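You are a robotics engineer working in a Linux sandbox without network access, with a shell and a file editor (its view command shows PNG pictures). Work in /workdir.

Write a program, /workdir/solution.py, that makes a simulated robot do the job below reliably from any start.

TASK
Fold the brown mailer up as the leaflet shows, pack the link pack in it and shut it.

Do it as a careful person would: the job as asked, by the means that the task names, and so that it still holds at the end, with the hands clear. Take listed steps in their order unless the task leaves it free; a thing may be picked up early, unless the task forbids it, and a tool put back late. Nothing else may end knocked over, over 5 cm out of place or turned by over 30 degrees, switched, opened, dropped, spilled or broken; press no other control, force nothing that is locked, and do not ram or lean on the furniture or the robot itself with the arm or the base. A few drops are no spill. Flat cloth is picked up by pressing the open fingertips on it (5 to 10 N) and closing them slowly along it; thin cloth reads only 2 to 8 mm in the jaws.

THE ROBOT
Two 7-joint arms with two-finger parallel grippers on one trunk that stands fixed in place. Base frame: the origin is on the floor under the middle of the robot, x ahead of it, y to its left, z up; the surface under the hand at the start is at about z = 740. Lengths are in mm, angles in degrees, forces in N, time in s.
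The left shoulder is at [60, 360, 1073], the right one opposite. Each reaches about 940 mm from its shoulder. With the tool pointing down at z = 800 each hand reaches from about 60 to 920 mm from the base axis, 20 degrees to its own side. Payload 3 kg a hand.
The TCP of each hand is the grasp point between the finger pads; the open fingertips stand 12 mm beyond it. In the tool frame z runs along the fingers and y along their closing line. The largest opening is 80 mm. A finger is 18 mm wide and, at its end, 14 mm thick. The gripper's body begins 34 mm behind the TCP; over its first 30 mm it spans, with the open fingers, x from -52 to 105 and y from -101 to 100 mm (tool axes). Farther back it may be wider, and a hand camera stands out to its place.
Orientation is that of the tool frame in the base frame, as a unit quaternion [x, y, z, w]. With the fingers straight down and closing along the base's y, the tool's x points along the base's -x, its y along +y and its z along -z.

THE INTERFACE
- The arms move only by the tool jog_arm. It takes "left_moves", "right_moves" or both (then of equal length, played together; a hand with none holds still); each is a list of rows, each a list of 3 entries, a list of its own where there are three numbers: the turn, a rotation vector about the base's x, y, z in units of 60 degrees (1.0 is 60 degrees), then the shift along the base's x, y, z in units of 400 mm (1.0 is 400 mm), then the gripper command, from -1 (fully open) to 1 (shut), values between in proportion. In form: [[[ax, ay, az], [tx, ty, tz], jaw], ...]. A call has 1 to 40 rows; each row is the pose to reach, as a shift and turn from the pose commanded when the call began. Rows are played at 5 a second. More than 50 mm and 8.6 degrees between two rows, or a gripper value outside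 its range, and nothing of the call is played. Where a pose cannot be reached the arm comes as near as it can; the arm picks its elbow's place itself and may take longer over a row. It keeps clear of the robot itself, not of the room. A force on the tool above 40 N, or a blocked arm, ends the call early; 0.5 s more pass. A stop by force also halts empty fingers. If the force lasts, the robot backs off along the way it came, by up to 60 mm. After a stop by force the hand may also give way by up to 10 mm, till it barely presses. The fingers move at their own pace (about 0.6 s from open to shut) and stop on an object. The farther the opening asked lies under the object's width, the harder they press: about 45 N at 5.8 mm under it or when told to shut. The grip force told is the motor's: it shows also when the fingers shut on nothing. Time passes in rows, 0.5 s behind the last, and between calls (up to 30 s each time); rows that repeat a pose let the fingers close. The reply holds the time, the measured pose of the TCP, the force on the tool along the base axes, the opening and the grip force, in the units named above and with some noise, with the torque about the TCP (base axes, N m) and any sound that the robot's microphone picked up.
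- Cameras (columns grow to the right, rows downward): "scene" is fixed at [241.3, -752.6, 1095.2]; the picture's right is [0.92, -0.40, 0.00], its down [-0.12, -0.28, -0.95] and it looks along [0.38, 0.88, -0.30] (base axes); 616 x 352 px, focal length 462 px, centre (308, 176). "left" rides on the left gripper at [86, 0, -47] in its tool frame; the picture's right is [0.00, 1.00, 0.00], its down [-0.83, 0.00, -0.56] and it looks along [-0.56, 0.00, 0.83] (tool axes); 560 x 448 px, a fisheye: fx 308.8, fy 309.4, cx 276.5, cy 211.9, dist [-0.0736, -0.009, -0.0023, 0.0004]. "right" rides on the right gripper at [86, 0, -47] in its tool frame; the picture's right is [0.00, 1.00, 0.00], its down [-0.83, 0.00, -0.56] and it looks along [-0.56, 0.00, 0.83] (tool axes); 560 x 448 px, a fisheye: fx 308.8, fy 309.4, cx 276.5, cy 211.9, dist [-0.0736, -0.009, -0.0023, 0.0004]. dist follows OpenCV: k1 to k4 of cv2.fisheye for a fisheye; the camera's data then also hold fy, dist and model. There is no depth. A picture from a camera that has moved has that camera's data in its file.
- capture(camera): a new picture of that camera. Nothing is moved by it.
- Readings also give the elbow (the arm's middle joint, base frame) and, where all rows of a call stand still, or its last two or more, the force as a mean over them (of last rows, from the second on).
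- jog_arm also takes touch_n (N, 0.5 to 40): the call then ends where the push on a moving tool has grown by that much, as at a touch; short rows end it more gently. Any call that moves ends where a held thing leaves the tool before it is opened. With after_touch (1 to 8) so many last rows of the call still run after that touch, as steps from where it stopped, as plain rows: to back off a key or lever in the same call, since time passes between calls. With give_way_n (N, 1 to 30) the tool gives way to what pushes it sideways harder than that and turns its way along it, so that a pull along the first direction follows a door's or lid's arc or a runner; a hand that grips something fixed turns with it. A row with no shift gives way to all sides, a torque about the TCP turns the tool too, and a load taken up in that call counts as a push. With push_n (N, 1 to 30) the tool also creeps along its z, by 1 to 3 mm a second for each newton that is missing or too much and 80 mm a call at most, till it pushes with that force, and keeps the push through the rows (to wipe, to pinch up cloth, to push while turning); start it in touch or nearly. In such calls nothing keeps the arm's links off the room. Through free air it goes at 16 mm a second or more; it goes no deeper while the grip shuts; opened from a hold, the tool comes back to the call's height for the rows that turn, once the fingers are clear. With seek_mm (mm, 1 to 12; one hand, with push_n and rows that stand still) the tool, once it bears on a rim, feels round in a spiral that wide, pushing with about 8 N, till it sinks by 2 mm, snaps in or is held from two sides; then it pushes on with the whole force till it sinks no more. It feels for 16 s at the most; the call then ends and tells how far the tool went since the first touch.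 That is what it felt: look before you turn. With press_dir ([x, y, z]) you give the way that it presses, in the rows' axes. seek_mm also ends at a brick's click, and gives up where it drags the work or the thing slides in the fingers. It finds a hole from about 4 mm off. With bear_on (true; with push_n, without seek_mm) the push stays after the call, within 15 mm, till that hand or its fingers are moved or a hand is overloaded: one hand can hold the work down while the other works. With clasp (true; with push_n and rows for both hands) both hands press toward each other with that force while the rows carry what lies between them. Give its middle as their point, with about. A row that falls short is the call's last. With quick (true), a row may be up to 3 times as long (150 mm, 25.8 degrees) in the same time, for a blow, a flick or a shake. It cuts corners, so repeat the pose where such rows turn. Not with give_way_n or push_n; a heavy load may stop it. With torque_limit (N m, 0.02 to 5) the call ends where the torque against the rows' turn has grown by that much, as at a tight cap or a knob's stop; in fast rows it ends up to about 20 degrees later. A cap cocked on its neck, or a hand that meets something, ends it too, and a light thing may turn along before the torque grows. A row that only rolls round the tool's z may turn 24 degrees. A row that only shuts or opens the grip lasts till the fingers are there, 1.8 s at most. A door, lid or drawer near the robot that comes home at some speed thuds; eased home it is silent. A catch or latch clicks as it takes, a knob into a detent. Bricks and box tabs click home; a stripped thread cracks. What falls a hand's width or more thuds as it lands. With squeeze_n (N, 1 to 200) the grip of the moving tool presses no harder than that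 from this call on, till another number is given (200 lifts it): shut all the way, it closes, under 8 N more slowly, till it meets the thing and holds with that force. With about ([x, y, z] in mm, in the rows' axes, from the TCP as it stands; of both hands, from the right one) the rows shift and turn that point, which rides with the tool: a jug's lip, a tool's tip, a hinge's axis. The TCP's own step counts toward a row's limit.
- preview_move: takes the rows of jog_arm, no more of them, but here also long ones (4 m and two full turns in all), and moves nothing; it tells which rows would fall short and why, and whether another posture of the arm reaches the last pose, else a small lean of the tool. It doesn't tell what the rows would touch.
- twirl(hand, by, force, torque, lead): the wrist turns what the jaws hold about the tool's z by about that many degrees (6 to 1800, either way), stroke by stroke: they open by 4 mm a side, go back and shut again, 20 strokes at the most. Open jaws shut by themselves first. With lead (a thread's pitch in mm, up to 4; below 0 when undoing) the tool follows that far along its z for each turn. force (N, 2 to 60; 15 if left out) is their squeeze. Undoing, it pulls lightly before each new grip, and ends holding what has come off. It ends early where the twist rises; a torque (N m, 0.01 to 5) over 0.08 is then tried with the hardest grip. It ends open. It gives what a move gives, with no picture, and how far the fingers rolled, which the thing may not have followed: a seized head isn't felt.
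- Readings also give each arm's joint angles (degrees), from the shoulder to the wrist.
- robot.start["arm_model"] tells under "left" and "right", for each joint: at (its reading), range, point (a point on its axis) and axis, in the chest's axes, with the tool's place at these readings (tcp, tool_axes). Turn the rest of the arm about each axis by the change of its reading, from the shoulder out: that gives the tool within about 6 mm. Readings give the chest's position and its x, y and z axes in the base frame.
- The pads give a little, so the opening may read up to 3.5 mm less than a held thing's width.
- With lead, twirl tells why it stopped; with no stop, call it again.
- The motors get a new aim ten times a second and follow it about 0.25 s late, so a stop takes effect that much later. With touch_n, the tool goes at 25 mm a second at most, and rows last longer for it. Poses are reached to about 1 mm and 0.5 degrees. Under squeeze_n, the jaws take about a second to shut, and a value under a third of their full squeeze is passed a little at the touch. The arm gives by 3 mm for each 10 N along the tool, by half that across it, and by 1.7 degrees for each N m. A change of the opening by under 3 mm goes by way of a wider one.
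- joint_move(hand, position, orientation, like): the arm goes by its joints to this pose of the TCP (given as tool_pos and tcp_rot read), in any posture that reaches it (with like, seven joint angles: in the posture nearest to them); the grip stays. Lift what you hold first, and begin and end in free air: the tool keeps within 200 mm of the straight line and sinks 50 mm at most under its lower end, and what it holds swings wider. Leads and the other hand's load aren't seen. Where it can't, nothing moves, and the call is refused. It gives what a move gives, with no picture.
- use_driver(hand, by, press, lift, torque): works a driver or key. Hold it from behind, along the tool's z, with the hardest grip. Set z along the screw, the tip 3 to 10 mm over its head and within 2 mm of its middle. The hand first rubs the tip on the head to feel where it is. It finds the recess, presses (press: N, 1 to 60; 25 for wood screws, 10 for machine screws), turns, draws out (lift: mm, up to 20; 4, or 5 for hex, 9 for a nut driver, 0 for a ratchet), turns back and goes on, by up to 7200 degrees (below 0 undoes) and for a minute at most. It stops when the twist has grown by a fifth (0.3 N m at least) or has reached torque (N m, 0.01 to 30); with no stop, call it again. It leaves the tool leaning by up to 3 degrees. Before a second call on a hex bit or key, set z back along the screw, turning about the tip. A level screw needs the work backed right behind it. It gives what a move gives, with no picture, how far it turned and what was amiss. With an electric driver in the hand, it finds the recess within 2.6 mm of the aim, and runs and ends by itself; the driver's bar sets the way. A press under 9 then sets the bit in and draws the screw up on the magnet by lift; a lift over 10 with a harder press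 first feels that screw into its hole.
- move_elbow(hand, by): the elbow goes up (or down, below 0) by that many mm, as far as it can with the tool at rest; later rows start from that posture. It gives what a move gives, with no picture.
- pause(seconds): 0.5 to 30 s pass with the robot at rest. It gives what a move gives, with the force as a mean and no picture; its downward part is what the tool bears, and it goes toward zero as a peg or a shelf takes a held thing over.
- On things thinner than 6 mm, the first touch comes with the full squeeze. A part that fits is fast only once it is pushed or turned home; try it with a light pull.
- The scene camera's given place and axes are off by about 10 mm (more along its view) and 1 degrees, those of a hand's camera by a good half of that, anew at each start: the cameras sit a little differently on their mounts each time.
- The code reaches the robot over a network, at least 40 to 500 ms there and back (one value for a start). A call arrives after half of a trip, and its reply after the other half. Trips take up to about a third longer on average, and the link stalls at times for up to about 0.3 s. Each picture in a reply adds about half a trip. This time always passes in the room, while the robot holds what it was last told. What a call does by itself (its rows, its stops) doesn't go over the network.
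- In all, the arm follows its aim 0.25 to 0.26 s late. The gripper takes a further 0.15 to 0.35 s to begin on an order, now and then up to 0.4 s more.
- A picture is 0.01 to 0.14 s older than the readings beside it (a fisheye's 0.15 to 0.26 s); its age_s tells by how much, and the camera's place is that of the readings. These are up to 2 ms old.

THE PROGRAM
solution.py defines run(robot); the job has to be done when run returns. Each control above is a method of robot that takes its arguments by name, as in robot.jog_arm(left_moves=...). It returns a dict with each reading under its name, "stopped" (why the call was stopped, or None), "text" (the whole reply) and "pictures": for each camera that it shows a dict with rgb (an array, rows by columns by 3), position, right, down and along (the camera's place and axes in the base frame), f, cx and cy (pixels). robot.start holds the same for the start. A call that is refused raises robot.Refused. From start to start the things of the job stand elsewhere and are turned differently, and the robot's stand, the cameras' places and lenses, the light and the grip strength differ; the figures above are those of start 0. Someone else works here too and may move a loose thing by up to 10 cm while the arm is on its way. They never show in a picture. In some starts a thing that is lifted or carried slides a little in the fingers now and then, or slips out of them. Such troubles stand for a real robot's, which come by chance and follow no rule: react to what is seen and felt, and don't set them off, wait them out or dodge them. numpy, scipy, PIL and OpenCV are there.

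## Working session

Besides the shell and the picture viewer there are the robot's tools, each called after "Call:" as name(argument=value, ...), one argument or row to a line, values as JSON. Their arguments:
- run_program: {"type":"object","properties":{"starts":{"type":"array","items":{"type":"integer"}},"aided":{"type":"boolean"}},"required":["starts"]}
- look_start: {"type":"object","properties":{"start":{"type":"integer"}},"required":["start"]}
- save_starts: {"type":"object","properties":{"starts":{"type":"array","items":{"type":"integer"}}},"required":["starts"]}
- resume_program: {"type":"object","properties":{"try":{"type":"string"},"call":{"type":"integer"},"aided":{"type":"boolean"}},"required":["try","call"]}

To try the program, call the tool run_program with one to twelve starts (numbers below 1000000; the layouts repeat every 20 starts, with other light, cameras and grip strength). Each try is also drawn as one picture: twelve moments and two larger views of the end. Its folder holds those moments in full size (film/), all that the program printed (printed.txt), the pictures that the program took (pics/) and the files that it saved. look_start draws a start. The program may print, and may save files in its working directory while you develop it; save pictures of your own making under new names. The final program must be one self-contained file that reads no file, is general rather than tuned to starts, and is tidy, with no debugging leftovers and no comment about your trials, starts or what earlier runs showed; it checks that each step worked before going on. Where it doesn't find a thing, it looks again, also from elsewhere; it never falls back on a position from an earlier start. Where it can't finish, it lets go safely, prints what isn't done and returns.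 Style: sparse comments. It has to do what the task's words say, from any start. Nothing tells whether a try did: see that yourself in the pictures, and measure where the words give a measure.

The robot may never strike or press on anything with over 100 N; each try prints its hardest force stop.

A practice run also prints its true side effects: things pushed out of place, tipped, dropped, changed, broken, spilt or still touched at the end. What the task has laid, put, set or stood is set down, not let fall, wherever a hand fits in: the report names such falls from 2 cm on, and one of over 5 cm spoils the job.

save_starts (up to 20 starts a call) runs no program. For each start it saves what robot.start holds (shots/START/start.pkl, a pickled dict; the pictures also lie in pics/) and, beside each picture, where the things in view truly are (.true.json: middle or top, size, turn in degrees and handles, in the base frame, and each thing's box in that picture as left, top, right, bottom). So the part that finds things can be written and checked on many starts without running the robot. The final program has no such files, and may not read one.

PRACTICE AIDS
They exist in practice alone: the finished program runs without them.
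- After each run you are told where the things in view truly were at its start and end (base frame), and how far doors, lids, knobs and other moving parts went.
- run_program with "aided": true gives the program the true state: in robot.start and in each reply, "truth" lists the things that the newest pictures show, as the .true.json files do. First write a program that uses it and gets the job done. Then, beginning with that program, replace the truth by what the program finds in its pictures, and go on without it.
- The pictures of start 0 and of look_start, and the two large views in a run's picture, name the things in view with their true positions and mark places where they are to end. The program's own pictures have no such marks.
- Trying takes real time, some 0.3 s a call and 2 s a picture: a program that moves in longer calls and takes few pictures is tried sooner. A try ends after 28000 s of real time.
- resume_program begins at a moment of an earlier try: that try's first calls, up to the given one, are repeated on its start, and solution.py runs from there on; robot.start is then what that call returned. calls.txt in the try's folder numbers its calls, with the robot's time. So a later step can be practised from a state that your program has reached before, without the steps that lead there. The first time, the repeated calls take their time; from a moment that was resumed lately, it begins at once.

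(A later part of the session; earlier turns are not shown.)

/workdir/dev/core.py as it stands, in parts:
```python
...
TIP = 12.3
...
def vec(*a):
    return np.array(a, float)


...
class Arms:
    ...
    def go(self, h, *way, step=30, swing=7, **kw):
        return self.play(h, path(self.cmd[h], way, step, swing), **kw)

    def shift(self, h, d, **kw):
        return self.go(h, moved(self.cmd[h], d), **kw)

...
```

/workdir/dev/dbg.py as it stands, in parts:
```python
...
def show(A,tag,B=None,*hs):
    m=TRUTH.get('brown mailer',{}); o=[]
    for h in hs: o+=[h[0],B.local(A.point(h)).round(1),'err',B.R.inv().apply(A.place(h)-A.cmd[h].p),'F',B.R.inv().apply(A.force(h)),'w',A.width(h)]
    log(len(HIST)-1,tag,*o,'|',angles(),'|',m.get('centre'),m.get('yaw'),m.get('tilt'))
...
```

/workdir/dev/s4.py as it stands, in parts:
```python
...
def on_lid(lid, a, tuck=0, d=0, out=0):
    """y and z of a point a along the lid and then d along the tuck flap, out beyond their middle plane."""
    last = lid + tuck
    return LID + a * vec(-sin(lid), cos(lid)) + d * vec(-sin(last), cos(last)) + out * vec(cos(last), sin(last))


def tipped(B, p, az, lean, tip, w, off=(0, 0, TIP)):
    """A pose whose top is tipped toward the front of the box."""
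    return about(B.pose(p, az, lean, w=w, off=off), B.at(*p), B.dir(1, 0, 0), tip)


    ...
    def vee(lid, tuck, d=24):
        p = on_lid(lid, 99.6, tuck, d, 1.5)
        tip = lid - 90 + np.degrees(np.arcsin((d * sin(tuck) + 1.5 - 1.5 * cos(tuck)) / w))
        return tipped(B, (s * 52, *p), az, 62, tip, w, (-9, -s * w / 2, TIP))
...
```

```bash
cd /workdir && for f in s4 dbg tmp e19 e20 e22 e23 chk; do echo "#### $f"; cat dev/$f.py; done; for f in mk lq lg clr mont view; do echo "#### $f"; cat $f; done
```

```text
#### s4
LID = vec(51.5, 49.4)


def on_lid(lid, a, tuck=0, d=0, out=0):
    """y and z of a point a along the lid and then d along the tuck flap, out beyond their middle plane."""
    last = lid + tuck
    return LID + a * vec(-sin(lid), cos(lid)) + d * vec(-sin(last), cos(last)) + out * vec(cos(last), sin(last))


def tipped(B, p, az, lean, tip, w, off=(0, 0, TIP)):
    """A pose whose top is tipped toward the front of the box."""
    return about(B.pose(p, az, lean, w=w, off=off), B.at(*p), B.dir(1, 0, 0), tip)


def tuck_pose(B, s, lid=0, tuck=0, w=0, d=13):
    return tipped(B, (20 * s, *on_lid(lid, 99.6, tuck, d)), 90 - 90 * s, -8, lid + tuck, w)


def take_tuck(A, B, h):
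    s = side_of(B, h)
    A.travel(h, tuck_pose(B, s, -1, 1, 70, 60), 225)
    A.go(h, tuck_pose(B, s, -1, 1, 70), step=15)
    A.grip(h, 0, squeeze_n=60)
    A.shift(h, vec(0, 0, -2), step=1); show(A,'tuck held',B,h)


def fold_wing(A, B, h):
    s = side_of(B, h)

    def pose(x, y, w=32):
        return B.pose((s * x, y + 14 + w / 2, 114), 90 + 90 * s, 72, w=w, off=(9, 0, TIP))
    A.travel(h, pose(150, 68), 130)
    A.go(h, pose(101, 68), step=15)
    for a in (0, 20, 40, 60, 80):
        A.go(h, pose(72 + 29 * cos(a) + 1.5 * sin(a), 52.5 - 29 * sin(a) + 1.5 * cos(a)), step=5); show(A,f'wing {a}',B,h,OTHER[h])
    for x, y in ((70, 22), (53, 20)):
        A.go(h, pose(x, y), step=5); show(A,'wing',B,h)
    A.grip(h, 8); A.stay(h); show(A,'squeezed',B,h)
    A.grip(h, 32)
    A.go(h, pose(80, 20), step=5)
    A.go(h, pose(150, 20), step=20); show(A,'out',B,h)


def hold_box(A, B, h):
    s = side_of(B, h)
    pose = B.pose((s * 81.5, 0, 59), 90 + 90 * s, 75, w=60, off=(-9, 0, TIP))
    A.go(h, pose._replace(p=pose.p + B.dir(s * 50, 0, 8)), pose, step=20)
    A.bear(h, 22); show(A,'box held',B,h)


def open_lid(A, B, h):
    """Swings the lid back by its tuck flap, which creases that flap on the way."""
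    s = side_of(B, h)
    for lid in (-20, -40, -60, -80, -95):
        A.go(h, *[tuck_pose(B, s, a, -1.2 * a) for a in span(lid + 15, lid, 5)], step=8); show(A,f'open {lid}',B,h)
    A.go(h, *[tuck_pose(B, s, a, 60 + (-a - 55) * 54 / 40) for a in span(-90, -55, 5)], step=8); show(A,'eased',B,h)
    let_go(A, h, 40, 50); show(A,'opened',B,h)


def pack_in(A, B, h, P):
    def pose(F, z, w, az=180, y=0):
        return F.pose((0, y, z), az, w=w)
    az = min((0, 180), key=lambda a: strain(h, pose(P, 19, 0, a)))
    A.travel(h, pose(P, 60, 75, az), 220)
    A.go(h, pose(P, 19, 75, az), step=15)
    A.grip(h, 0, squeeze_n=25); show(A,'pack',B,h)
    A.travel(h, pose(B, 90, 0), 90); show(A,'over',B,h); log(TRUTH['link pack'])
    for z in (60, 45, 36, 29):
        A.go(h, pose(B, z, 0), step=5); show(A,'down',B,h)
    A.grip(h, 57); show(A,'let',B,h); log(TRUTH['link pack'])
    A.go(h, pose(B, 90, 57), step=10); show(A,'up',B,h); log(TRUTH['link pack'])


def shut_lid(A, B, h, w=50):
    """One finger leads the lid, the other bends the tuck flap in behind the front wall."""
    s = side_of(B, h)
    az = 90 + 90 * s

    def behind(lid, x=52, tip=-15):
        return tipped(B, (s * x, *on_lid(lid, 80, out=1.5)), az, 62, tip, w, (-9 if lid > tip else 9, -s * (w / 2 + 14), TIP))

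    def vee(lid, tuck, d=24):
        p = on_lid(lid, 99.6, tuck, d, 1.5)
        tip = lid - 90 + np.degrees(np.arcsin((d * sin(tuck) + 1.5 - 1.5 * cos(tuck)) / w))
        return tipped(B, (s * 52, *p), az, 62, tip, w, (-9, -s * w / 2, TIP))
    A.travel(h, behind(-78, 130), behind(-78), behind(45), vee(48, 0), vee(71, 108), height=200)
    A.go(h, behind(-78), step=20); show(A,'behind',B,h)
    for lid in (-40, -10, 20, 45):
        A.go(h, *[behind(a) for a in span(lid - 25, lid, 8)], step=12); show(A,f'sweep {lid}',B,h)
    A.go(h, behind(48, tip=-42), step=8); show(A,'rolled',B,h)
    for lid, tuck in ((48, 0), (48, 30), (50, 60), (53, 85), (57, 105), (62, 112), (67, 112), (71, 108)):
        A.go(h, vee(lid, tuck), step=4, swing=4); show(A,f'vee {lid} {tuck}',B,h)
    for lid in (74, 80, 86, 90, 92):
        A.go(h, tipped(B, (s * 52, *on_lid(lid, 55, out=1.5)), az, 62, min(0, 90 - lid) - 3, 80, (-9, s * 40, TIP)), step=3); show(A,f'shut {lid}',B,h)
    A.shift(h, vec(0, 0, 40), step=5); show(A,'off',B,h)
#### dbg
import pickle
LOG=open('log.txt','w'); HIST=[]
def log(*a):
    LOG.write(' '.join(str(np.round(x,1).tolist()) if isinstance(x,np.ndarray) else (f'{x:.1f}' if isinstance(x,float) else str(x)) for x in a)+'\n'); LOG.flush()
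def keep(r,tag):
    HIST.append({**(HIST[-1] if HIST else {}),**{k:v for k,v in r.items() if k not in('pictures','text')},'tag':tag}); pickle.dump(HIST,open('hist.pkl','wb'))
class Spy:
    Refused=Exception
    def __init__(s,robot): s.robot=robot; s.start=robot.start; s.Refused=robot.Refused; keep(s.start,'start'); s.note(s.start)
    def note(s,r):
        for t in r.get('truth') or []: TRUTH[t['name'].replace('brown mailer ','')]=t
    def __getattr__(s,name):
        def f(**kw):
            r=getattr(s.robot,name)(**kw)
            keep({**(r if name!='preview_move' else {}),'kw':kw},name); s.note(r)
            if r.get('stopped') and 'changed by as much' not in r['stopped']: log('  STOP',len(HIST)-1,r['stopped'][:130])
            for h in SIDE:
                if abs(r.get(h+'_elbow',[0,0])[1])>405: log('  ELBOW',len(HIST)-1,h,r[h+'_elbow'])
            for l in r['text'].split('\n'):
                if name!='capture' and not l.startswith(('time','left','right','chest','truth','taken','stop','every row')): log('  text',len(HIST)-1,l[:200])
            return r
        return f
TRUTH={}
def angles(): return ' '.join(f"{''.join(w[0] for w in k.split()) if 'wing' not in k else k[0]+'W'}={v['now']:.0f}" for k,v in sorted(TRUTH.items()) if 'now' in v and abs(v['now'])>1.4)
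def show(A,tag,B=None,*hs):
    m=TRUTH.get('brown mailer',{}); o=[]
    for h in hs: o+=[h[0],B.local(A.point(h)).round(1),'err',B.R.inv().apply(A.place(h)-A.cmd[h].p),'F',B.R.inv().apply(A.force(h)),'w',A.width(h)]
    log(len(HIST)-1,tag,*o,'|',angles(),'|',m.get('centre'),m.get('yaw'),m.get('tilt'))
def true_frame():
    m=TRUTH['brown mailer']; return Frame(m['centre'][0],m['centre'][1],m['yaw'])
#### tmp
def side_of(B, h):
    return -SIDE[h]
#### e19
def run(robot):
    A=Arms(Spy(robot)); A.robot.capture(camera='scene'); B=true_frame()
    raise_front(A,B); A.robot.capture(camera='scene'); B=true_frame()
    B=carry(A,B,[(B.c[0],-90,B.yaw),(B.c[0],-90,180)],'left')
    raise_back(A,B); A.robot.capture(camera='scene'); B=true_frame()
    B=carry(A,B,[(B.c[0],-90,-90)],'left',-48,(180,),-25)
    fold_ears(A,B,'right'); A.robot.capture(camera='scene'); show(A,'end')
    roll_side(A,true_frame(),'right'); A.robot.capture(camera='scene'); A.robot.capture(camera='right')
#### e20
def run(robot):
    A=Arms(Spy(robot)); A.robot.capture(camera='scene'); B=true_frame()
    A.park('right')
    B=carry(A,B,[(B.c[0],-176,-90)],'right',48,(0,),-25)
    A.robot.capture(camera='scene'); B=true_frame()
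    fold_ears(A,B,'left'); A.robot.capture(camera='scene'); show(A,'end')
    roll_side(A,true_frame(),'left'); A.robot.capture(camera='scene'); A.robot.capture(camera='left')
    A.park('left'); A.robot.capture(camera='scene')
#### e22
def run(robot):
    A=Arms(Spy(robot)); A.robot.capture(camera='scene'); B=true_frame(); show(A,'start')
    A.travel('left',astride(B,-1,92,70,0),130); A.go('left',astride(B,-1,92,30,0),astride(B,-1,85.5,11,0),step=8); show(A,'astride',B,'left')
    seat(A,B,'left'); A.shift('left',B.dir(0,-40,0)); A.park('left'); A.robot.capture(camera='scene'); B=true_frame()
    take_tuck(A,B,'right')
    fold_wing(A,true_frame(),'left')
    let_go(A,'right',50,50); A.park('right',250); A.robot.capture(camera='scene'); B=true_frame()
    take_tuck(A,B,'left'); B=true_frame()
    B=Frame(B.c[0],-90,-90); A.go('left',tuck_pose(B,-1,-1,1),step=15); A.shift('left',vec(0,0,-2),step=1); A.robot.capture(camera='scene'); show(A,'moved',B,'left'); B=true_frame()
    fold_wing(A,B,'right'); A.robot.capture(camera='right'); B=true_frame()
    hold_box(A,B,'right')
    open_lid(A,B,'left'); A.robot.capture(camera='right'); A.robot.capture(camera='scene'); B=true_frame()
    t=TRUTH['link pack']; pack_in(A,B,'left',Frame(*t['centre'][:2],t['yaw'])); A.robot.capture(camera='left'); A.robot.capture(camera='right'); B=true_frame()
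    shut_lid(A,B,'left'); A.robot.capture(camera='right'); A.park('left'); A.shift('right',vec(0,0,15),step=4); A.park('right'); A.robot.pause(seconds=5); A.robot.capture(camera='scene'); show(A,'end')
#### e23
def run(robot):
    A=Arms(Spy(robot)); A.robot.capture(camera='scene'); B=true_frame()
    shut_lid(A,B,'left'); A.robot.capture(camera='right'); A.robot.capture(camera='left'); A.park('left'); A.sync('right'); A.shift('right',vec(0,0,15),step=4); A.park('right'); A.robot.pause(seconds=5); A.robot.capture(camera='scene'); show(A,'end')
#### chk
import sys; sys.path.insert(0,'/workdir/dev')
from model import *
def load(*names):
    G={}
    for n in ('core',)+names: exec(open(f'/workdir/dev/{n}.py').read(),G)
    return G
Q={'left':[6,-27,-2,154,-1,53,6],'right':[6,-27,-2,154,-1,53,6]}
def put(S,G,h,q,reset=False):
    R=G['turn'](*q[1:4])
    if reset:
        Q[h]=G['HOME'][h]; az=q.az+G['wound'](h,q)-G['twist'](h,q); p0=np.array([430,330*G['SIDE'][h],1020.])
        for k in np.linspace(0,1,12): Q[h],e=ik(h,p0+(q.p-p0)*k,G['turn'](180+(az-180)*k,q.lean*k,q.cant*k),Q[h])
    Q[h],e=ik(h,q.p,R,Q[h]); S.hand(h,q.p,R,q.w,Q[h]); return e
def report(S,tag,lim=15):
    print(tag,[(d,a,b) for d,a,b in S.dists('L','R',lim+15)[:2]],[(d,a,b[2:]) for d,a,b in S.dists(('L','R'),('c','t'),lim/2) if a[2]!='f'][:4])
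#### mk
#!/bin/sh
cd /workdir; for f in "$@"; do cat dev/$f.py; done > solution.py; python3 -m py_compile solution.py
#### lq
#!/bin/bash
# lq [from-regex]: compact log of the last run
./lg | sed -E 's/err \[[^]]*\] //g; s/([lr][fb]e|[lr]iw|[lr]ow|[lr]wt)=(8[5-9]|9[0-4]) //g; s/(\] F \[[^]]*\] w [0-9.]+) [lr] \[.*w [0-9.]+ \|/\1 |/; s/\.0([],])/\1/g; s/, /,/g' | grep -v '^   N' | sed -n "/${1:-.}/,\$p" | cut -c1-200
#### lg
#!/bin/sh
for d in $(ls -d /workdir/runs/*|tail -${1:-1}); do [ -n "$1" ] && echo "== $(basename $d)"; cut -c1-260 $d/log.txt | grep -E "${2:-.}"; done
#### clr
#!/usr/bin/env python3
# clr RUN|- [lim] [from] [to]: closest hand-hand and non-finger hand-card/table approaches, also along the rows
import sys,glob; sys.path.insert(0,'/workdir/dev')
from model import *
run=sorted(glob.glob('/workdir/runs/*'))[-1] if sys.argv[1]=='-' else glob.glob('/workdir/runs/'+sys.argv[1]+'*')[0]
lim=float(sys.argv[2]) if len(sys.argv)>2 else 15
lo=int(sys.argv[3]) if len(sys.argv)>3 else 0; hi=int(sys.argv[4]) if len(sys.argv)>4 else 9999
H=pickle.load(open(run+'/hist.pkl','rb')); ang={}; best={}
def note(S,i,card=True):
    for d,a,b in S.dists('L','R',lim)+[x for x in S.dists(('L','R'),('c','t') if card else 't',lim/2) if x[1][2]!='f']:
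        if d<best.get((a,b),(99,))[0]: best[a,b]=(d,i)
for i,r in enumerate(H):
    if lo<=i<=hi and i and r['tag']=='jog_arm' and 'kw' in r:
        o=H[i-1]
        for h in AM:
            rows=r['kw'].get(h+'_moves') or []; q=o[h+'_joint angles']
            far=max([np.linalg.norm(w[1])*400 for w in rows]+[0])>60
            for w in rows[:-1] if far else []:
                p=np.array(o[h+'_tool_pos'])+np.array(w[1])*400; R=Rot.from_rotvec(np.array(w[0])*60,degrees=True)*Rot.from_quat(o[h+'_tcp_rot'])
                q,e=ik(h,p,R,q,15); S.hand(h,p,R,40*(1-w[2]),q); note(S,i-.5)
    S=from_hist(r,ang)
    if lo<=i<=hi: note(S,i)
print('; '.join(f'{i}:{a}-{b.replace("c:","")} {d}' for (a,b),(d,i) in sorted(best.items(),key=lambda x:x[1][1])))
#### mont
#!/usr/bin/env python3
import sys,glob,cv2,numpy as np,os
run=sorted(glob.glob('/workdir/runs/*'))[-1] if sys.argv[1]=='-' else glob.glob('/workdir/runs/'+sys.argv[1]+'*')[0]
pat=sys.argv[2]; cols=int(sys.argv[3]); sc=float(sys.argv[4]) if len(sys.argv)>4 else 1
f=[x for x in sorted(glob.glob(run+'/'+pat)) if '/000_' not in x and not x.endswith('json')]
if len(sys.argv)>5: f=eval('f['+sys.argv[5]+']')
crop=eval(sys.argv[6]) if len(sys.argv)>6 else None
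im=[cv2.imread(x) for x in f]
if crop: im=[i[crop[1]:crop[3],crop[0]:crop[2]] for i in im]
H=max(i.shape[0] for i in im); W=max(i.shape[1] for i in im); out=[]
for x,i in zip(f,im):
    o=np.zeros((H,W,3),np.uint8); o[:i.shape[0],:i.shape[1]]=np.clip(i*min(2,230/np.percentile(i,99)),0,255)
    o=cv2.resize(o,None,fx=sc,fy=sc,interpolation=cv2.INTER_AREA if sc<1 else cv2.INTER_CUBIC); cv2.putText(o,os.path.basename(x)[:-4],(3,14),0,.5,(0,255,255),1); out.append(o)
while len(out)%cols: out.append(out[0]*0)
cv2.imwrite('/workdir/dev/t.png',np.vstack([np.hstack(out[i:i+cols]) for i in range(0,len(out),cols)]))
print(run,len(f))
#### view
#!/usr/bin/env python3
# view RUN|- calls 'az,el;az,el' cols [scale]
import sys,glob; sys.path.insert(0,'/workdir/dev')
from model import *
run=sorted(glob.glob('/workdir/runs/*'))[-1] if sys.argv[1]=='-' else glob.glob('/workdir/runs/'+sys.argv[1]+'*')[0]
H=pickle.load(open(run+'/hist.pkl','rb')); want=[int(x)%len(H) for x in sys.argv[2].split(',')]; ang={}; out=[]
for i,r in enumerate(H):
    if i in want:
        S=from_hist(r,ang); c=S.T['c:base'][1]+(0,0,45)
        print(i,'LR',S.dists('L','R',60)[:2],[d for d in S.dists(('L','R'),'c',3)])
        for v in sys.argv[3].split(';'): out.append(S.draw(*eval(v),c=c,scale=float(sys.argv[5]) if len(sys.argv)>5 else 1.3,W=400,H=320,text=str(i)))
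    else: ang.update({t['name'].replace('brown mailer ',''):t['now'] for t in r.get('truth',[]) if 'now' in t})
grid(out,int(sys.argv[4]))
```

```bash
cd /workdir && cat dev/model.py; cat dev/cam.py; cat dev/lay.py
```

```text
"""Offline geometric model (mm, table top z=740): two arms + blank. Kinematics and distances only."""
import numpy as np, mujoco, pickle, cv2
from scipy.spatial.transform import Rotation as Rot
from scipy.spatial import ConvexHull
AM=pickle.load(open('/workdir/shots/0/start.pkl','rb'))['arm_model']
CH=np.array([0,0,1073.1])
def fk(h,q):
    m=AM[h]; R=np.eye(3); t=np.zeros(3); ax=[];pt=[];T=[]
    for a,p,q0,qi in zip(m['axis'],m['point'],m['at'],q):
        a=np.array(a)/np.linalg.norm(a);p=np.array(p)
        ax.append(R@a);pt.append(R@p+t+CH)
        r=Rot.from_rotvec(a*np.radians(qi-q0)).as_matrix()
        t=t+R@(p-r@p); R=R@r; T.append((R,t+CH))
    return R@np.array(m['tcp'])+t+CH,Rot.from_matrix(R@np.array(m['tool_axes']).T),np.array(ax),np.array(pt),T
def ik(h,p,R,q,it=60):
    q=np.array(q,float); lo,hi=np.array(AM[h]['range']).T; mid=(lo+hi)/2; half=(hi-lo)/2
    for _ in range(it):
        pp,RR,ax,pt,_=fk(h,q)
        e=np.r_[(p-pp)/300,(R*RR.inv()).as_rotvec()]
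        n=np.linalg.norm(e)
        if n<1e-4: break
        if n>0.2: e*=0.2/n
        J=np.vstack([np.cross(ax,pp-pt).T/300,ax.T]); W=np.diag(1/(1+20*np.abs((q-mid)/half)**12))
        q=np.clip(q+np.degrees(W@J.T@np.linalg.solve(J@W@J.T+1e-4*np.eye(6),e)),lo,hi)
    return q,n
def prism(poly): return np.array([(x,y,z) for x,y in poly for z in(-1.5,1.5)],float)
def mir(P,s): return [(s*x,y) for x,y in P]
def rect(a,b,c,d): return [(a,c),(b,c),(b,d),(a,d)]
PAN={'base':(None,None,None,rect(-83.3,83.3,-51.5,51.5)),
 'front wall':('base',(0,-51.5),(-1,0),rect(-80,80,-99.5,-51.5)),
 'back wall':('base',(0,51.5),(1,0),rect(-80,80,51.5,99.4)),
 'lid':('back wall',(0,99.4),(1,0),rect(-72,72,99.4,199)),
 'tuck flap':('lid',(0,199),(1,0),[(-67,199),(67,199),(67,221),(64,231),(57,238),(47,241),(-47,241),(-57,238),(-64,231),(-67,221)])}
for n,s in(('left',-1),('right',1)):
    E=[(80,54.3),(123,54.3),(127,58),(127,81),(103,95),(80,97)]
    PAN[n+' back ear']=('back wall',(s*80,76),(0,-s),mir(E,s))
    PAN[n+' front ear']=('front wall',(s*80,-76),(0,-s),[(x,-y) for x,y in mir(E,s)])
    PAN[n+' outer wall']=('base',(s*83.3,0),(0,-s),mir(rect(83.3,131.3,-53,53),s))
    PAN[n+' wall top']=(n+' outer wall',(s*131.3,0),(0,-s),mir(rect(131.3,138.1,-49,49),s))
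    PAN[n+' inner wall']=(n+' wall top',(s*138.1,0),(0,-s),mir([(138.1,-49),(184,-46),(184,46),(138.1,49)],s))
    PAN[n+' lid wing']=('lid',(s*72,148),(0,-s),mir([(72,102),(80,104),(92,113),(103,128),(111,143),(111,179),(72,191)],s))
def box(x0,x1,y0,y1,z0,z1): return np.array([(x,y,z) for x in(x0,x1) for y in(y0,y1) for z in(z0,z1)],float)
def cyl(a,b,r,r2=None):
    a,b=np.array(a,float),np.array(b,float); d=(b-a)/np.linalg.norm(b-a); u=np.cross(d,[.3,.5,.81]); u/=np.linalg.norm(u); v=np.cross(d,u)
    t=np.linspace(0,2*np.pi,14)[:-1]; c=np.outer(np.cos(t),u)+np.outer(np.sin(t),v)
    return np.vstack([a+c*r,b+c*(r2 or r)])
HAND={'body':np.vstack([box(-19,19,-96,95,-34,-35),box(-22,22,-102,101,-44,-45),box(-27,27,-100,98,-90,-100),box(-15,15,-100,100,-110,-122),cyl((0,0,-92),(0,0,-107),32)]),
 'bbox':box(-52,-24,-19,19,-78,-43),
 'cam':Rot.from_euler('y',-34,degrees=True).apply(box(-11,11,-12,12,-22,0))+(86,0,-47),
 'stalk':cyl((92,0,-62),(30,0,-100),7),
 'l7':cyl((0,0,-107),(0,0,-160),45),
 'bulge':np.vstack([box(10,50,-40,-20,-158,-112),box(45,70,-75,-50,-145,-115)])}
FING=np.vstack([box(-9,9,0,14,-5,12.3),box(-10.5,10.5,0,26,-40,-28)])
def link_shapes(h):
    m=AM[h]; P=np.array(m['point']); A=np.array(m['axis']); tcp=np.array(m['tcp']); up=-np.array(m['tool_axes'][2])
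    f=P[4]-P[3]; f/=np.linalg.norm(f); s=A[5]
    return {'l6a':(5,cyl(tcp+up*160,tcp+up*262,48)),'l6b':(5,cyl(P[5]-s*50,P[5]+s*30,50)),
      'l5':(4,np.vstack([cyl(P[5]+s*25,P[5]+s*115,52,42),cyl(P[4]-f*200+s*10,P[4]-f*190+s*10,55)])),
      'l4':(3,cyl(P[3],P[4]-f*200,65,58)),'el':(3,cyl(P[3]-A[3]*85,P[3]+A[3]*85,60)),'up':(2,cyl(P[0],P[2],62))}
LS={h:link_shapes(h) for h in AM}
SH={}
for n,v in PAN.items(): SH['c:'+n]=prism(v[3])
SH['c:pack']=box(-47.5,47.5,-26,26,-15,15)
SH['t:table']=box(300,1000,-600,600,700,740)
for h in AM:
    for n,v in HAND.items(): SH[h[0].upper()+':'+n]=v
    SH[h[0].upper()+':f+']=FING; SH[h[0].upper()+':f-']=FING*(1,-1,1)
    for n,(i,v) in LS[h].items(): SH[h[0].upper()+':'+n]=v
NAMES=list(SH); IDX={n:i for i,n in enumerate(NAMES)}
xml='<mujoco><asset>'+''.join(f'<mesh name="m{i}" vertex="{" ".join(map(str,(SH[n]/1000).ravel()))}"/>' for i,n in enumerate(NAMES))+'</asset><worldbody>'+''.join(f'<body mocap="true"><geom type="mesh" mesh="m{i}"/></body>' for i in range(len(NAMES)))+'</worldbody></mujoco>'
M=mujoco.MjModel.from_xml_string(xml); D=mujoco.MjData(M)
FACES={n:ConvexHull(v) for n,v in SH.items()}
def card_T(ang,R0=np.eye(3),t0=np.array([0,0,741.5])):
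    T={'base':(R0,t0)}
    for n,(par,pv,ax,_) in PAN.items():
        if par:
            r=Rot.from_rotvec(np.array([*ax,0])*np.radians(ang.get(n,0))).as_matrix(); p=np.array([*pv,0.]); R,t=T[par]
            T[n]=(R@r,t+R@(p-r@p))
    return T
def expand(a):
    K={'fw':['front wall'],'bw':['back wall'],'lid':['lid'],'tf':['tuck flap']}
    for k,n in dict(fe='front ear',be='back ear',ow='outer wall',wt='wall top',iw='inner wall',W='lid wing').items():
        K['l'+k]=['left '+n];K['r'+k]=['right '+n];K[k]=['left '+n,'right '+n]
    return {n:v for k,v in a.items() for n in K.get(k,[k])}
def exact(A,B):
    from scipy.optimize import nnls
    c=A.mean(0); X=np.c_[(A-c).T,-(B-c).T]; W=1e4
    E=np.zeros((2,X.shape[1])); E[0,:len(A)]=W; E[1,len(A):]=W
    x=nnls(np.vstack([X,E]),np.r_[0,0,0,W,W],maxiter=2000)[0]
    return float(np.linalg.norm(X@x))
class Scene:
    def __init__(s): s.T={'t:table':(np.eye(3),np.zeros(3))}
    def card(s,ang,c=(470,0),yaw=90,R=None,z=741.5):
        for n,v in card_T(expand(ang),Rot.from_euler('z',yaw,degrees=True).as_matrix() if R is None else R,np.array([c[0],c[1],z])).items(): s.T['c:'+n]=v
    def pack(s,p,R): s.T['c:pack']=(R.as_matrix(),np.array(p,float))
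    def hand(s,h,p,R,w,q=None):
        k=h[0].upper()+':'; R=R.as_matrix()
        for n in HAND: s.T[k+n]=(R,p)
        s.T[k+'f+']=(R,p+R[:,1]*w/2); s.T[k+'f-']=(R,p-R[:,1]*w/2)
        for n in LS[h]: s.T.pop(k+n,None)
        if q is not None:
            T=fk(h,q)[4]
            for n,(i,v) in LS[h].items(): s.T[k+n]=T[i]
    def dists(s,A,B,lim=20):
        for n,(R,t) in s.T.items():
            i=IDX[n]; D.mocap_pos[i]=t/1000; mujoco.mju_mat2Quat(D.mocap_quat[i],np.ascontiguousarray(R).ravel())
        mujoco.mj_kinematics(M,D); out=[]
        for a in s.T:
            if a.startswith(A):
                for b in s.T:
                    if b.startswith(B):
                        i,j=IDX[a],IDX[b]
                        if np.linalg.norm(D.geom_xpos[i]-D.geom_xpos[j])>M.geom_rbound[i]+M.geom_rbound[j]+lim/1000: continue
                        d=mujoco.mj_geomDistance(M,D,i,j,lim/1000,None)*1000
                        if abs(d)<1e-6: d=exact(SH[a]@s.T[a][0].T+s.T[a][1],SH[b]@s.T[b][0].T+s.T[b][1])
                        if d<lim-1e-6: out.append((round(d,1),a,b))
        return sorted(out)
    def draw(s,az,el,c=(470,0,800),scale=1.3,W=480,H=400,text=''):
        a,e=np.radians([az,el]); v=np.array([np.cos(a)*np.cos(e),np.sin(a)*np.cos(e),np.sin(e)]); r=np.array([-np.sin(a),np.cos(a),0]); u=np.cross(v,r)
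        im=np.full((H,W,3),235,np.uint8); Z=np.full((H,W),-1e9); ID=np.zeros((H,W),int); L=v*0.7+u*0.6+r*0.35
        for n,(R,t) in s.T.items():
            P=SH[n]@R.T+t-c; S=np.c_[W/2+P@r*scale,H/2-P@u*scale,P@v]; hull=FACES[n]
            col=np.array({'c':(90,160,210),'t':(170,120,80),'L':(190,235,190),'R':(200,200,250)}[n[0]] if n!='c:pack' else (170,50,130),float)*(0.5 if n[2:] in('cam','bbox','stalk') else 0.75 if n[2:] in('f+','f-') else 1)
            for f,eq in zip(hull.simplices,hull.equations):
                nn=R@eq[:3]
                if nn@v<1e-3: continue
                q=S[f]; x0,y0=np.maximum(q[:,:2].min(0).astype(int),0); x1,y1=np.minimum(q[:,:2].max(0).astype(int)+2,(W,H))
                if x0>=x1 or y0>=y1: continue
                m=np.zeros((y1-y0,x1-x0),np.uint8); cv2.fillConvexPoly(m,np.round((q[:,:2]-(x0,y0))*16).astype(np.int32),1,8,4)
                X,Y=np.meshgrid(np.arange(x0,x1),np.arange(y0,y1)); z=np.clip(q[0,2]-((X-q[0,0])*(nn@r)-(Y-q[0,1])*(nn@u))/scale/(nn@v),q[:,2].min(),q[:,2].max())
                k=(m>0)&(z>Z[y0:y1,x0:x1]); Z[y0:y1,x0:x1][k]=z[k]; im[y0:y1,x0:x1][k]=col*(0.55+0.45*np.clip(nn@L,0,1)); ID[y0:y1,x0:x1][k]=IDX[n]+1
        e=(ID!=np.roll(ID,1,0))|(ID!=np.roll(ID,1,1)); im[e]//=2
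        cv2.putText(im,text,(3,13),0,.45,(0,0,200),1); return im
def grid(ims,cols,path='/workdir/dev/t.png'):
    ims=list(ims)
    while len(ims)%cols: ims.append(ims[0]*0)
    cv2.imwrite(path,np.vstack([np.hstack(ims[i:i+cols]) for i in range(0,len(ims),cols)]))
def from_hist(r,ang=None):
    S=Scene(); T={t['name'].replace('brown mailer ',''):t for t in r.get('truth',[])}; ang={} if ang is None else ang
    ang.update({k:v['now'] for k,v in T.items() if 'now' in v})
    if 'brown mailer' in T:
        m=T['brown mailer']; R=None
        if m['tilt']>1:
            K=[k for k in T if k in PAN and 'pivot' in T[k]]; C=card_T(ang,t0=np.zeros(3))
            A=np.array([C[k][0]@np.array([*PAN[k][2],0.]) for k in K]); Bv=np.array([T[k]['axis'] for k in K]); R=Rot.align_vectors(Bv,A)[0].as_matrix()
        S.card(ang,m['centre'],m['yaw'],R,max(741.5,m['centre'][2]))
    if 'link pack' in T: S.pack(T['link pack']['centre'],Rot.from_euler('z',T['link pack']['yaw'],degrees=True))
    for h in AM: S.hand(h,np.array(r[h+'_tool_pos']),Rot.from_quat(r[h+'_tcp_rot']),r[h+'_grip_width'],r[h+'_joint angles'])
    return S
import json,numpy as np,cv2
def load(p):
    d=json.load(open(p+'.json')); d['rgb']=cv2.imread(p+'.png')[:,:,::-1].copy(); return d
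def project(d,P):
    P=np.asarray(P,float)-d['position']
    x,y,z=P@np.array(d['right']),P@np.array(d['down']),P@np.array(d['along'])
    if d.get('model')=='fisheye':
        r=np.hypot(x,y)+1e-9; t=np.arctan2(r,z); k=d['dist']
        td=t*(1+k[0]*t**2+k[1]*t**4+k[2]*t**6+k[3]*t**8)
        return np.stack([d['f']*td*x/r+d['cx'],d['fy']*td*y/r+d['cy']],-1)
    return np.stack([d['f']*x/z+d['cx'],d.get('fy',d['f'])*y/z+d['cy']],-1)
def ortho(d,c,yaw,xr,yr,s,z):
    a=np.radians(yaw); X,Y=np.meshgrid(np.arange(xr[0],xr[1],1/s),np.arange(yr[1],yr[0],-1/s))
    P=np.stack([c[0]+X*np.cos(a)-Y*np.sin(a),c[1]+X*np.sin(a)+Y*np.cos(a),X*0+z],-1)
    uv=project(d,P).astype(np.float32)
    return cv2.remap(d['rgb'],uv[...,0],uv[...,1],cv2.INTER_CUBIC)
import json,glob,sys
sys.path.insert(0,'/workdir/dev')
from model import *
def layout(i):
    T={}
    for f in glob.glob(f'/workdir/shots/{i}/pics/*.true.json'):
        t=json.load(open(f)); t=t if isinstance(t,list) else t.get('things',t)
        for x in t: T[x['name']]=x
    return T
if __name__=='__main__':
    from cam import *
    out=[]
    for i in range(20):
        T=layout(i); d=load(f'/workdir/shots/{i}/pics/000_scene')
        im=ortho(d,(550,0),-90,(-550,550),(-400,450),0.28,740)[:,:,::-1].copy()
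        im=np.clip(im*1.5,0,255).astype(np.uint8)
        f=lambda P:np.round(np.c_[(550-P[:,1])*0.28,(1000-P[:,0])*0.28]).astype(np.int32)
        m=T['brown mailer']; R=Rot.from_euler('z',m['yaw'],degrees=True)
        for n,v in PAN.items(): cv2.polylines(im,[f(R.apply(np.c_[v[3],np.zeros(len(v[3]))])+m['centre'])],True,(0,0,255) if n=='front wall' else (0,255,255),1)
        for n in('link pack','leaflet'):
            if n in T:
                m=T[n]; a,b=m['size'][0]/2,m['size'][1]/2; cv2.polylines(im,[f(Rot.from_euler('z',m['yaw'],degrees=True).apply(np.c_[rect(-a,a,-b,b),np.zeros(4)])+m['centre'])],True,(255,0,255),1)
        cv2.putText(im,f"{i} {T['brown mailer']['centre'][:2]} {T['brown mailer']['yaw']}",(3,13),0,.42,(255,255,255),1); out.append(im)
    grid(out,5)
```

View /workdir/dev/t.png

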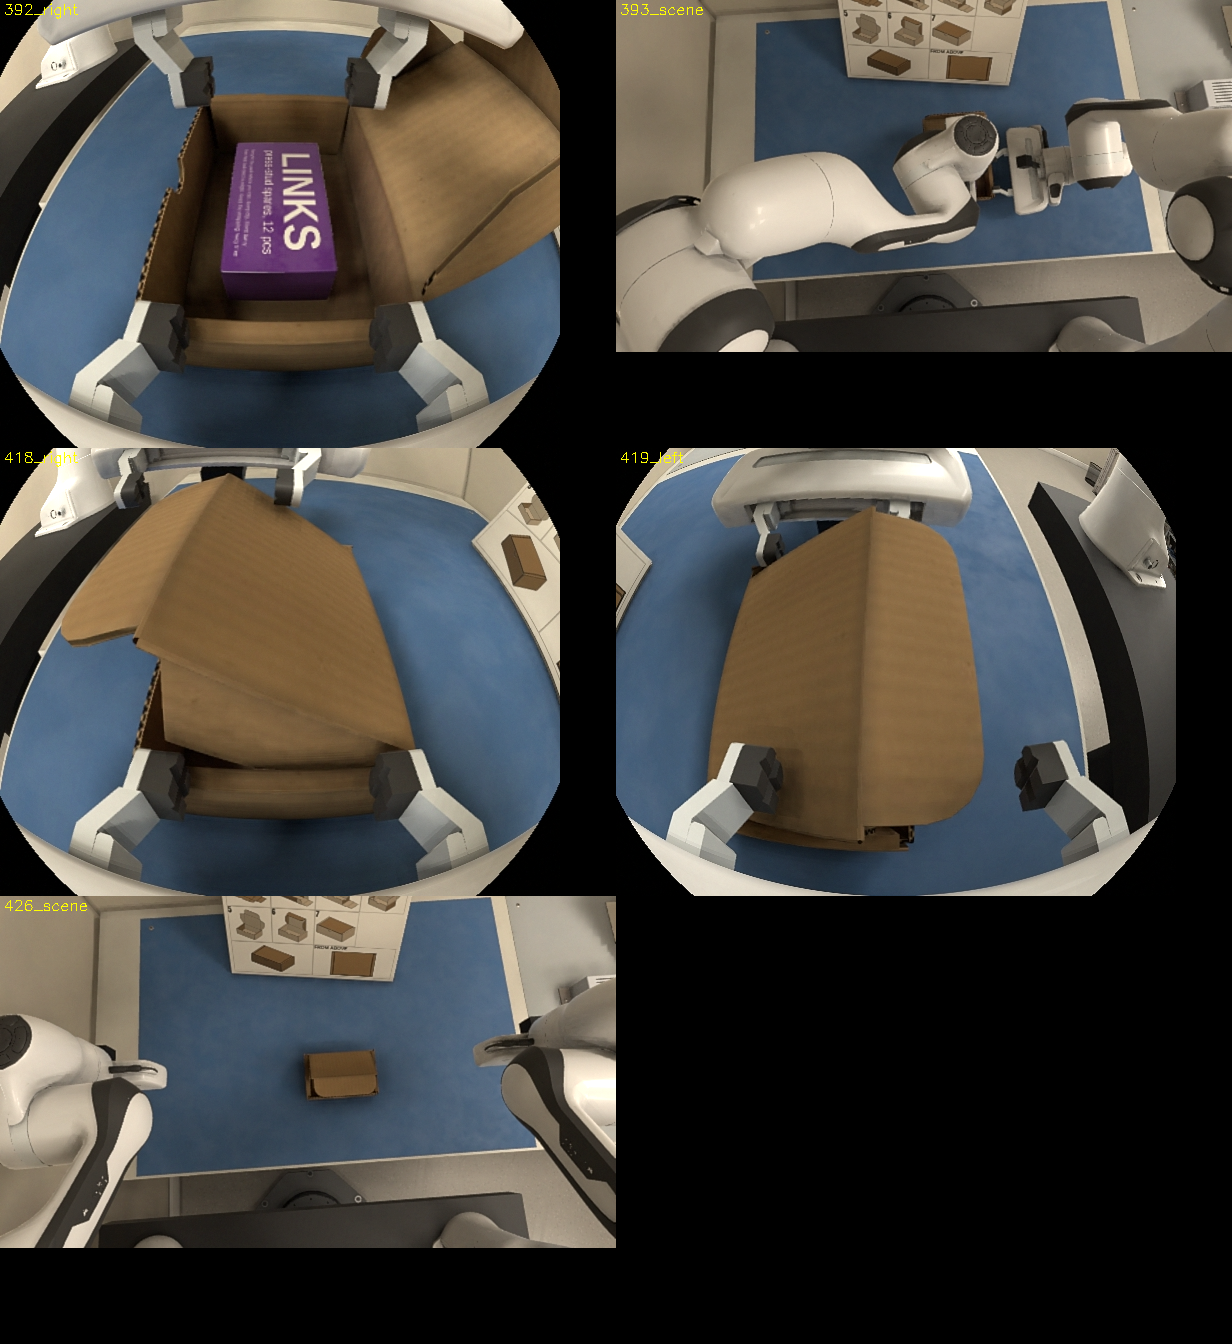

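```bash
cd /workdir
./lg | cut -c1-230; ls runs | tail -3
```

```text
5 behind l [-57.2, 163.7, 46.2] err [-1.0, -2.0, -0.6] F [-0.2, -0.5, -0.3] w 49.6 | bw=90 fw=87 lbe=89 liw=88 lW=90 low=89 lwt=91 l=-48 rbe=89 rfe=89 riw=84 rW=90 row=89 rwt=95 tf=56 | [471.0, -89.0, 742.0] -90.0 0
6 sweep -40 l [-56.6, 139.0, 91.0] err [-0.4, -0.7, -0.9] F [-1.3, 1.0, 0.3] w 49.6 | bw=90 fw=87 lbe=89 liw=88 lW=90 low=89 lwt=91 l=-35 rbe=89 rfe=89 riw=84 rW=90 row=90 rwt=95 tf=56 | [471.0, -89.0, 742.0] -90.0 0
7 sweep -10 l [-49.5, 104.9, 125.0] err [-1.7, -1.7, -0.5] F [-1.3, 0.5, -0.3] w 49.7 | bw=90 fw=87 lbe=89 liw=88 lW=90 low=89 lwt=91 l=-8 rbe=90 rfe=90 riw=85 rW=90 row=90 rwt=94 tf=56 | [471.0, -90.0, 744.0] -90.0 2
8 sweep 20 l [-48.1, 63.3, 122.3] err [-0.4, -2.0, -0.3] F [0.1, 0.9, -0.4] w 49.7 | bw=91 fw=87 lbe=89 liw=88 lW=90 low=89 lwt=91 l=20 rbe=90 rfe=89 riw=85 rW=90 row=90 rwt=94 tf=56 | [471.0, -89.0, 742.0] -90.0 0
9 sweep 45 l [-47.3, 35.9, 105.0] err [0.4, 0.2, 0.4] F [-1.7, 0.6, -0.4] w 49.6 | bw=91 fw=87 lbe=89 liw=88 lW=90 low=89 lwt=91 l=42 rbe=89 rfe=89 riw=85 rW=90 row=90 rwt=94 tf=56 | [471.0, -89.0, 742.0] -90.0 0
10 rolled l [-47.8, 27.4, 84.2] err [0.0, 0.1, 0.4] F [-0.8, 0.5, 1.6] w 49.7 | bw=92 fw=87 lbe=89 liw=88 lW=90 low=89 lwt=91 l=45 rbe=89 rfe=89 riw=85 rW=90 row=90 rwt=95 tf=56 | [471.0, -89.0, 741.0] -90.0 0
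11 vee 48 0 l [-47.1, -15.2, 122.7] err [0.7, 0.3, 0.3] F [-0.4, 0.1, 1.3] w 49.6 | bw=92 fw=87 lbe=89 lfe=89 liw=88 lW=90 low=89 lwt=91 l=45 rbe=89 rfe=89 riw=85 rW=90 row=90 rwt=95 tf=56 | [471.0, -89.0, 741.0] -90.0 0
12 vee 48 30 l [-47.8, -20.8, 118.6] err [-0.1, -0.9, 0.8] F [-0.8, 1.0, 1.1] w 49.7 | bw=92 fw=87 lbe=89 lfe=89 liw=88 lW=90 low=89 lwt=91 l=45 rbe=89 rfe=89 riw=84 rW=90 row=89 rwt=95 tf=56 | [471.0, -89.0, 741.0] -90.0 0
13 vee 50 60 l [-47.3, -22.7, 108.6] err [0.4, -1.0, 0.5] F [0.3, -0.0, 1.1] w 49.7 | bw=92 fw=87 lbe=89 lfe=89 liw=88 lW=90 low=89 lwt=91 l=48 rbe=89 rfe=89 riw=84 rW=90 row=89 rwt=95 tf=61 | [471.0, -90.0, 741.0] -90.0 0
14 vee 53 85 l [-47.2, -19.8, 98.2] err [0.5, -0.3, 0.6] F [0.1, -1.7, 1.3] w 50.1 | bw=92 fw=87 lbe=89 lfe=89 liw=88 lW=90 low=89 lwt=91 l=51 rbe=89 rfe=89 riw=84 rW=90 row=89 rwt=95 tf=86 | [471.0, -90.0, 741.0] -90.0 0
15 vee 57 105 l [-47.1, -17.9, 89.0] err [0.6, -2.3, 1.1] F [0.3, -3.9, 1.9] w 50.2 | bw=92 fw=87 lbe=89 lfe=89 liw=88 lW=90 low=89 lwt=91 l=55 rbe=89 rfe=89 riw=84 rW=90 row=89 rwt=95 tf=100 | [471.0, -90.0, 741.0] -90.0 0
16 vee 62 112 l [-47.1, -17.0, 81.2] err [0.6, -1.3, 0.4] F [-2.3, -3.5, 2.8] w 50.5 | bw=92 fw=87 lbe=89 lfe=89 liw=88 lW=90 low=89 lwt=91 l=60 rbe=89 rfe=89 riw=84 rW=90 row=89 rwt=95 tf=110 | [471.0, -90.0, 741.0] -90.0 0
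17 vee 67 112 l [-47.2, -19.8, 75.5] err [0.6, -1.7, 0.7] F [1.0, -2.7, 2.2] w 50.1 | bw=92 fw=87 lbe=89 lfe=89 liw=88 lW=90 low=89 lwt=91 l=65 rbe=89 rfe=89 riw=84 rW=90 row=89 rwt=95 tf=108 | [471.0, -90.0, 741.0] -90.0 0
18 vee 71 108 l [-47.0, -22.3, 71.2] err [0.8, -0.7, 0.9] F [0.1, -2.7, 1.4] w 50.0 | bw=92 fw=87 lbe=89 lfe=89 liw=88 lW=90 low=89 lwt=91 l=69 rbe=89 rfe=89 riw=84 rW=90 row=89 rwt=95 tf=106 | [472.0, -90.0, 741.0] -90.0 0
19 shut 74 l [-47.6, -41.2, 77.0] err [0.2, -0.7, 1.0] F [0.3, 0.3, 2.4] w 80.0 | bw=92 fw=87 lbe=89 lfe=89 liw=88 lW=90 low=89 lwt=91 l=71 rbe=89 rfe=89 riw=84 rW=90 row=89 rwt=95 tf=61 | [472.0, -90.0, 741.0] -90.0 0
20 shut 80 l [-47.6, -41.8, 71.2] err [0.1, 0.1, 0.8] F [-0.3, 1.4, 2.7] w 80.0 | bw=92 fw=87 lbe=89 lfe=89 liw=88 lW=90 low=89 lwt=91 l=77 rbe=89 rfe=89 riw=84 rW=90 row=89 rwt=95 tf=61 | [472.0, -90.0, 741.0] -90.0 0
21 shut 86 l [-47.2, -42.6, 65.5] err [0.5, 0.2, 0.8] F [0.0, 1.1, 5.3] w 80.0 | bw=92 fw=87 lbe=89 lfe=89 liw=88 lW=90 low=89 lwt=91 l=83 rbe=89 rfe=89 riw=84 rW=90 row=89 rwt=95 tf=54 | [472.0, -90.0, 741.0] -90.0 0
22 shut 90 l [-47.1, -42.5, 63.9] err [0.6, 0.5, 3.0] F [0.2, 1.0, 8.7] w 80.0 | bw=92 fw=86 lbe=89 lfe=89 liw=88 lW=90 low=89 lwt=91 l=83 rbe=89 rfe=89 riw=84 rW=90 row=89 rwt=95 tf=43 | [472.0, -90.0, 741.0] -90.0 0
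23 shut 92 l [-47.2, -41.9, 64.6] err [0.5, 0.8, 4.2] F [-1.5, -1.6, 13.1] w 79.3 | bw=92 fw=86 lbe=89 lfe=89 liw=88 lW=90 low=89 lwt=91 l=85 rbe=89 rfe=89 riw=84 rW=90 row=90 rwt=95 tf=38 | [472.0, -90.0, 741.0] -90.0 0
24 off l [-46.4, -42.6, 100.7] err [1.3, 0.1, 0.4] F [-0.4, 0.3, 0.3] w 80.1 | bw=92 fw=86 lbe=89 lfe=89 liw=88 lW=90 low=89 lwt=91 l=53 rbe=89 rfe=89 riw=84 rW=90 row=90 rwt=95 tf=48 | [472.0, -90.0, 741.0] -90.0 0
33 end | bw=92 fw=86 lbe=89 lfe=89 liw=88 lW=90 low=89 lwt=91 l=44 rbe=90 rfe=89 riw=84 rW=90 row=89 rwt=95 tf=48 | [471.0, -90.0, 741.0] -90.0 0
045_start16
046_start16
047_start16
```

```bash
cd /workdir && python3 - <<'E'
import re
s=open('dev/s4.py').read()
i=s.index("    for lid in (74, 80, 86, 90, 92):")
s=s[:i]+'''    for lid, a, tip in ((74, 58, 5), (77, 68, 0), (83, 68, 0), (88, 66, 0), (91, 66, 0), (93, 66, 0), (95, 66, 0)):
        A.go(h, tipped(B, (s * 52, *on_lid(lid, a, out=1.5)), az, 62, tip, w, (-9, s * w / 2, TIP)), step=3); show(A,f'shut {lid}',B,h)
    A.shift(h, vec(0, 0, 10), step=1); show(A,'off',B,h)
    A.shift(h, vec(0, 0, 40), step=5); show(A,'off',B,h)
'''
open('dev/s4.py','w').write(s)
E
./mk core dbg tmp s4 e23
```

```text
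(no output)
```

Call:
resume_program(
  try="045_start16",
  call=337,
  aided=true,
)

```text
start 16: the program ran to its end; ended at 696 s after 36 calls; force stops 0; side effects: none; picture: runs/048_start16/film.png
truly, at the start (base frame, mm): brown mailer middle [464.0, -106.0, 741.0], turned -148.0 degrees; link pack middle [446.0, 184.0, 755.0], turned -1.0 degrees; brown mailer inside top [466.0, -109.0, 743.0], turned -148.0 degrees; brown mailer right lid wing middle [468.0, -281.0, 741.0], turned to 0.0 degrees (shut 90.0, open 0.0); brown mailer tuck flap middle [580.0, -293.0, 741.0], turned to -0.0 degrees (shut 90.0, open 0.0); brown mailer lid middle [543.0, -233.0, 741.0], turned to -0.0 degrees (shut 90.0, open 0.0); brown mailer right back ear middle [416.0, -222.0, 741.0], turned to 0.0 degrees (shut 90.0, open 0.0); brown mailer back wall middle [504.0, -170.0, 741.0], turned to -0.0 degrees (shut 90.0, open 0.0); brown mailer left lid wing middle [619.0, -187.0, 741.0], turned to 0.0 degrees (shut 90.0, open 0.0); brown mailer right outer wall middle [373.0, -162.0, 741.0], turned to -0.0 degrees (shut 90.0, open 0.0); brown mailer right wall top middle [350.0, -177.0, 741.0], turned to -0.0 degrees (shut 90.0, open 0.0); brown mailer left back ear middle [590.0, -115.0, 741.0], turned to 0.0 degrees (shut 90.0, open 0.0); brown mailer right inner wall middle [327.0, -191.0, 741.0], turned to 0.0 degrees (shut 90.0, open 0.0); brown mailer left front ear middle [512.0, 11.0, 741.0], turned to -0.0 degrees (shut 90.0, open 0.0); brown mailer left outer wall middle [556.0, -49.0, 741.0], turned to -0.0 degrees (shut 90.0, open 0.0); brown mailer right front ear middle [339.0, -96.0, 741.0], turned to -0.0 degrees (shut 90.0,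 open 0.0)
truly, at the end (base frame, mm): brown mailer inside top [475.0, -90.0, 743.0], turned -90.0 degrees; brown mailer right wall top middle [471.0, -170.0, 789.0], turned to 94.8 degrees (shut 90.0, open 0.0); brown mailer right front ear middle [440.0, -170.0, 766.0], turned to 89.4 degrees (shut 90.0, open 0.0); brown mailer right outer wall middle [471.0, -174.0, 766.0], turned to 89.4 degrees (shut 90.0, open 0.0); brown mailer right lid wing middle [471.0, -162.0, 770.0], turned to 90.2 degrees (shut 90.0, open 0.0); brown mailer right inner wall middle [471.0, -166.0, 766.0], turned to 84.3 degrees (shut 90.0, open 0.0); brown mailer lid middle [472.0, -90.0, 787.0], turned to 90.9 degrees (shut 90.0, open 0.0); brown mailer front wall middle [418.0, -90.0, 765.0], turned to 85.2 degrees (shut 90.0, open 0.0); brown mailer tuck flap middle [422.0, -90.0, 765.0], turned to 88.4 degrees (shut 90.0, open 0.0); brown mailer back wall middle [522.0, -90.0, 766.0], turned to 91.6 degrees (shut 90.0, open 0.0); brown mailer left wall top middle [472.0, -10.0, 789.0], turned to 90.7 degrees (shut 90.0, open 0.0); brown mailer left outer wall middle [472.0, -6.0, 766.0], turned to 89.4 degrees (shut 90.0, open 0.0); brown mailer left front ear middle [440.0, -10.0, 766.0], turned to 89.4 degrees (shut 90.0, open 0.0); brown mailer left inner wall middle [472.0, -14.0, 766.0], turned to 88.4 degrees (shut 90.0, open 0.0); brown mailer left lid wing middle [471.0, -18.0, 770.0], turned to 89.9 degrees (shut 90.0, open 0.0)
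truly, parts that move: brown mailer right lid wing turns from 90 (shut) to 0 (open) degrees: 0 at the start, 0 to 90.3 on the way, 90.2 at the end; brown mailer tuck flap turns from 90 (shut) to 0 (open) degrees: -0 at the start, -0 to 110.9 on the way, 88.4 at the end; brown mailer lid turns from 90 (shut) to 0 (open) degrees: -0 at the start, -47.5 to 91 on the way, 90.9 at the end; brown mailer right back ear turns from 90 (shut) to 0 (open) degrees: 0 at the start, 0 to 89.9 on the way, 89.4 at the end; brown mailer back wall turns from 90 (shut) to 0 (open) degrees: -0 at the start, -0 to 91.6 on the way, 91.6 at the end; brown mailer left lid wing turns from 90 (shut) to 0 (open) degrees: 0 at the start, 0 to 90 on the way, 89.9 at the end; brown mailer right outer wall turns from 90 (shut) to 0 (open) degrees: -0 at the start, -0 to 90.5 on the way, 89.4 at the end; brown mailer right wall top turns from 90 (shut) to 0 (open) degrees: -0 at the start, -0 to 94.8 on the way, 94.8 at the end
```

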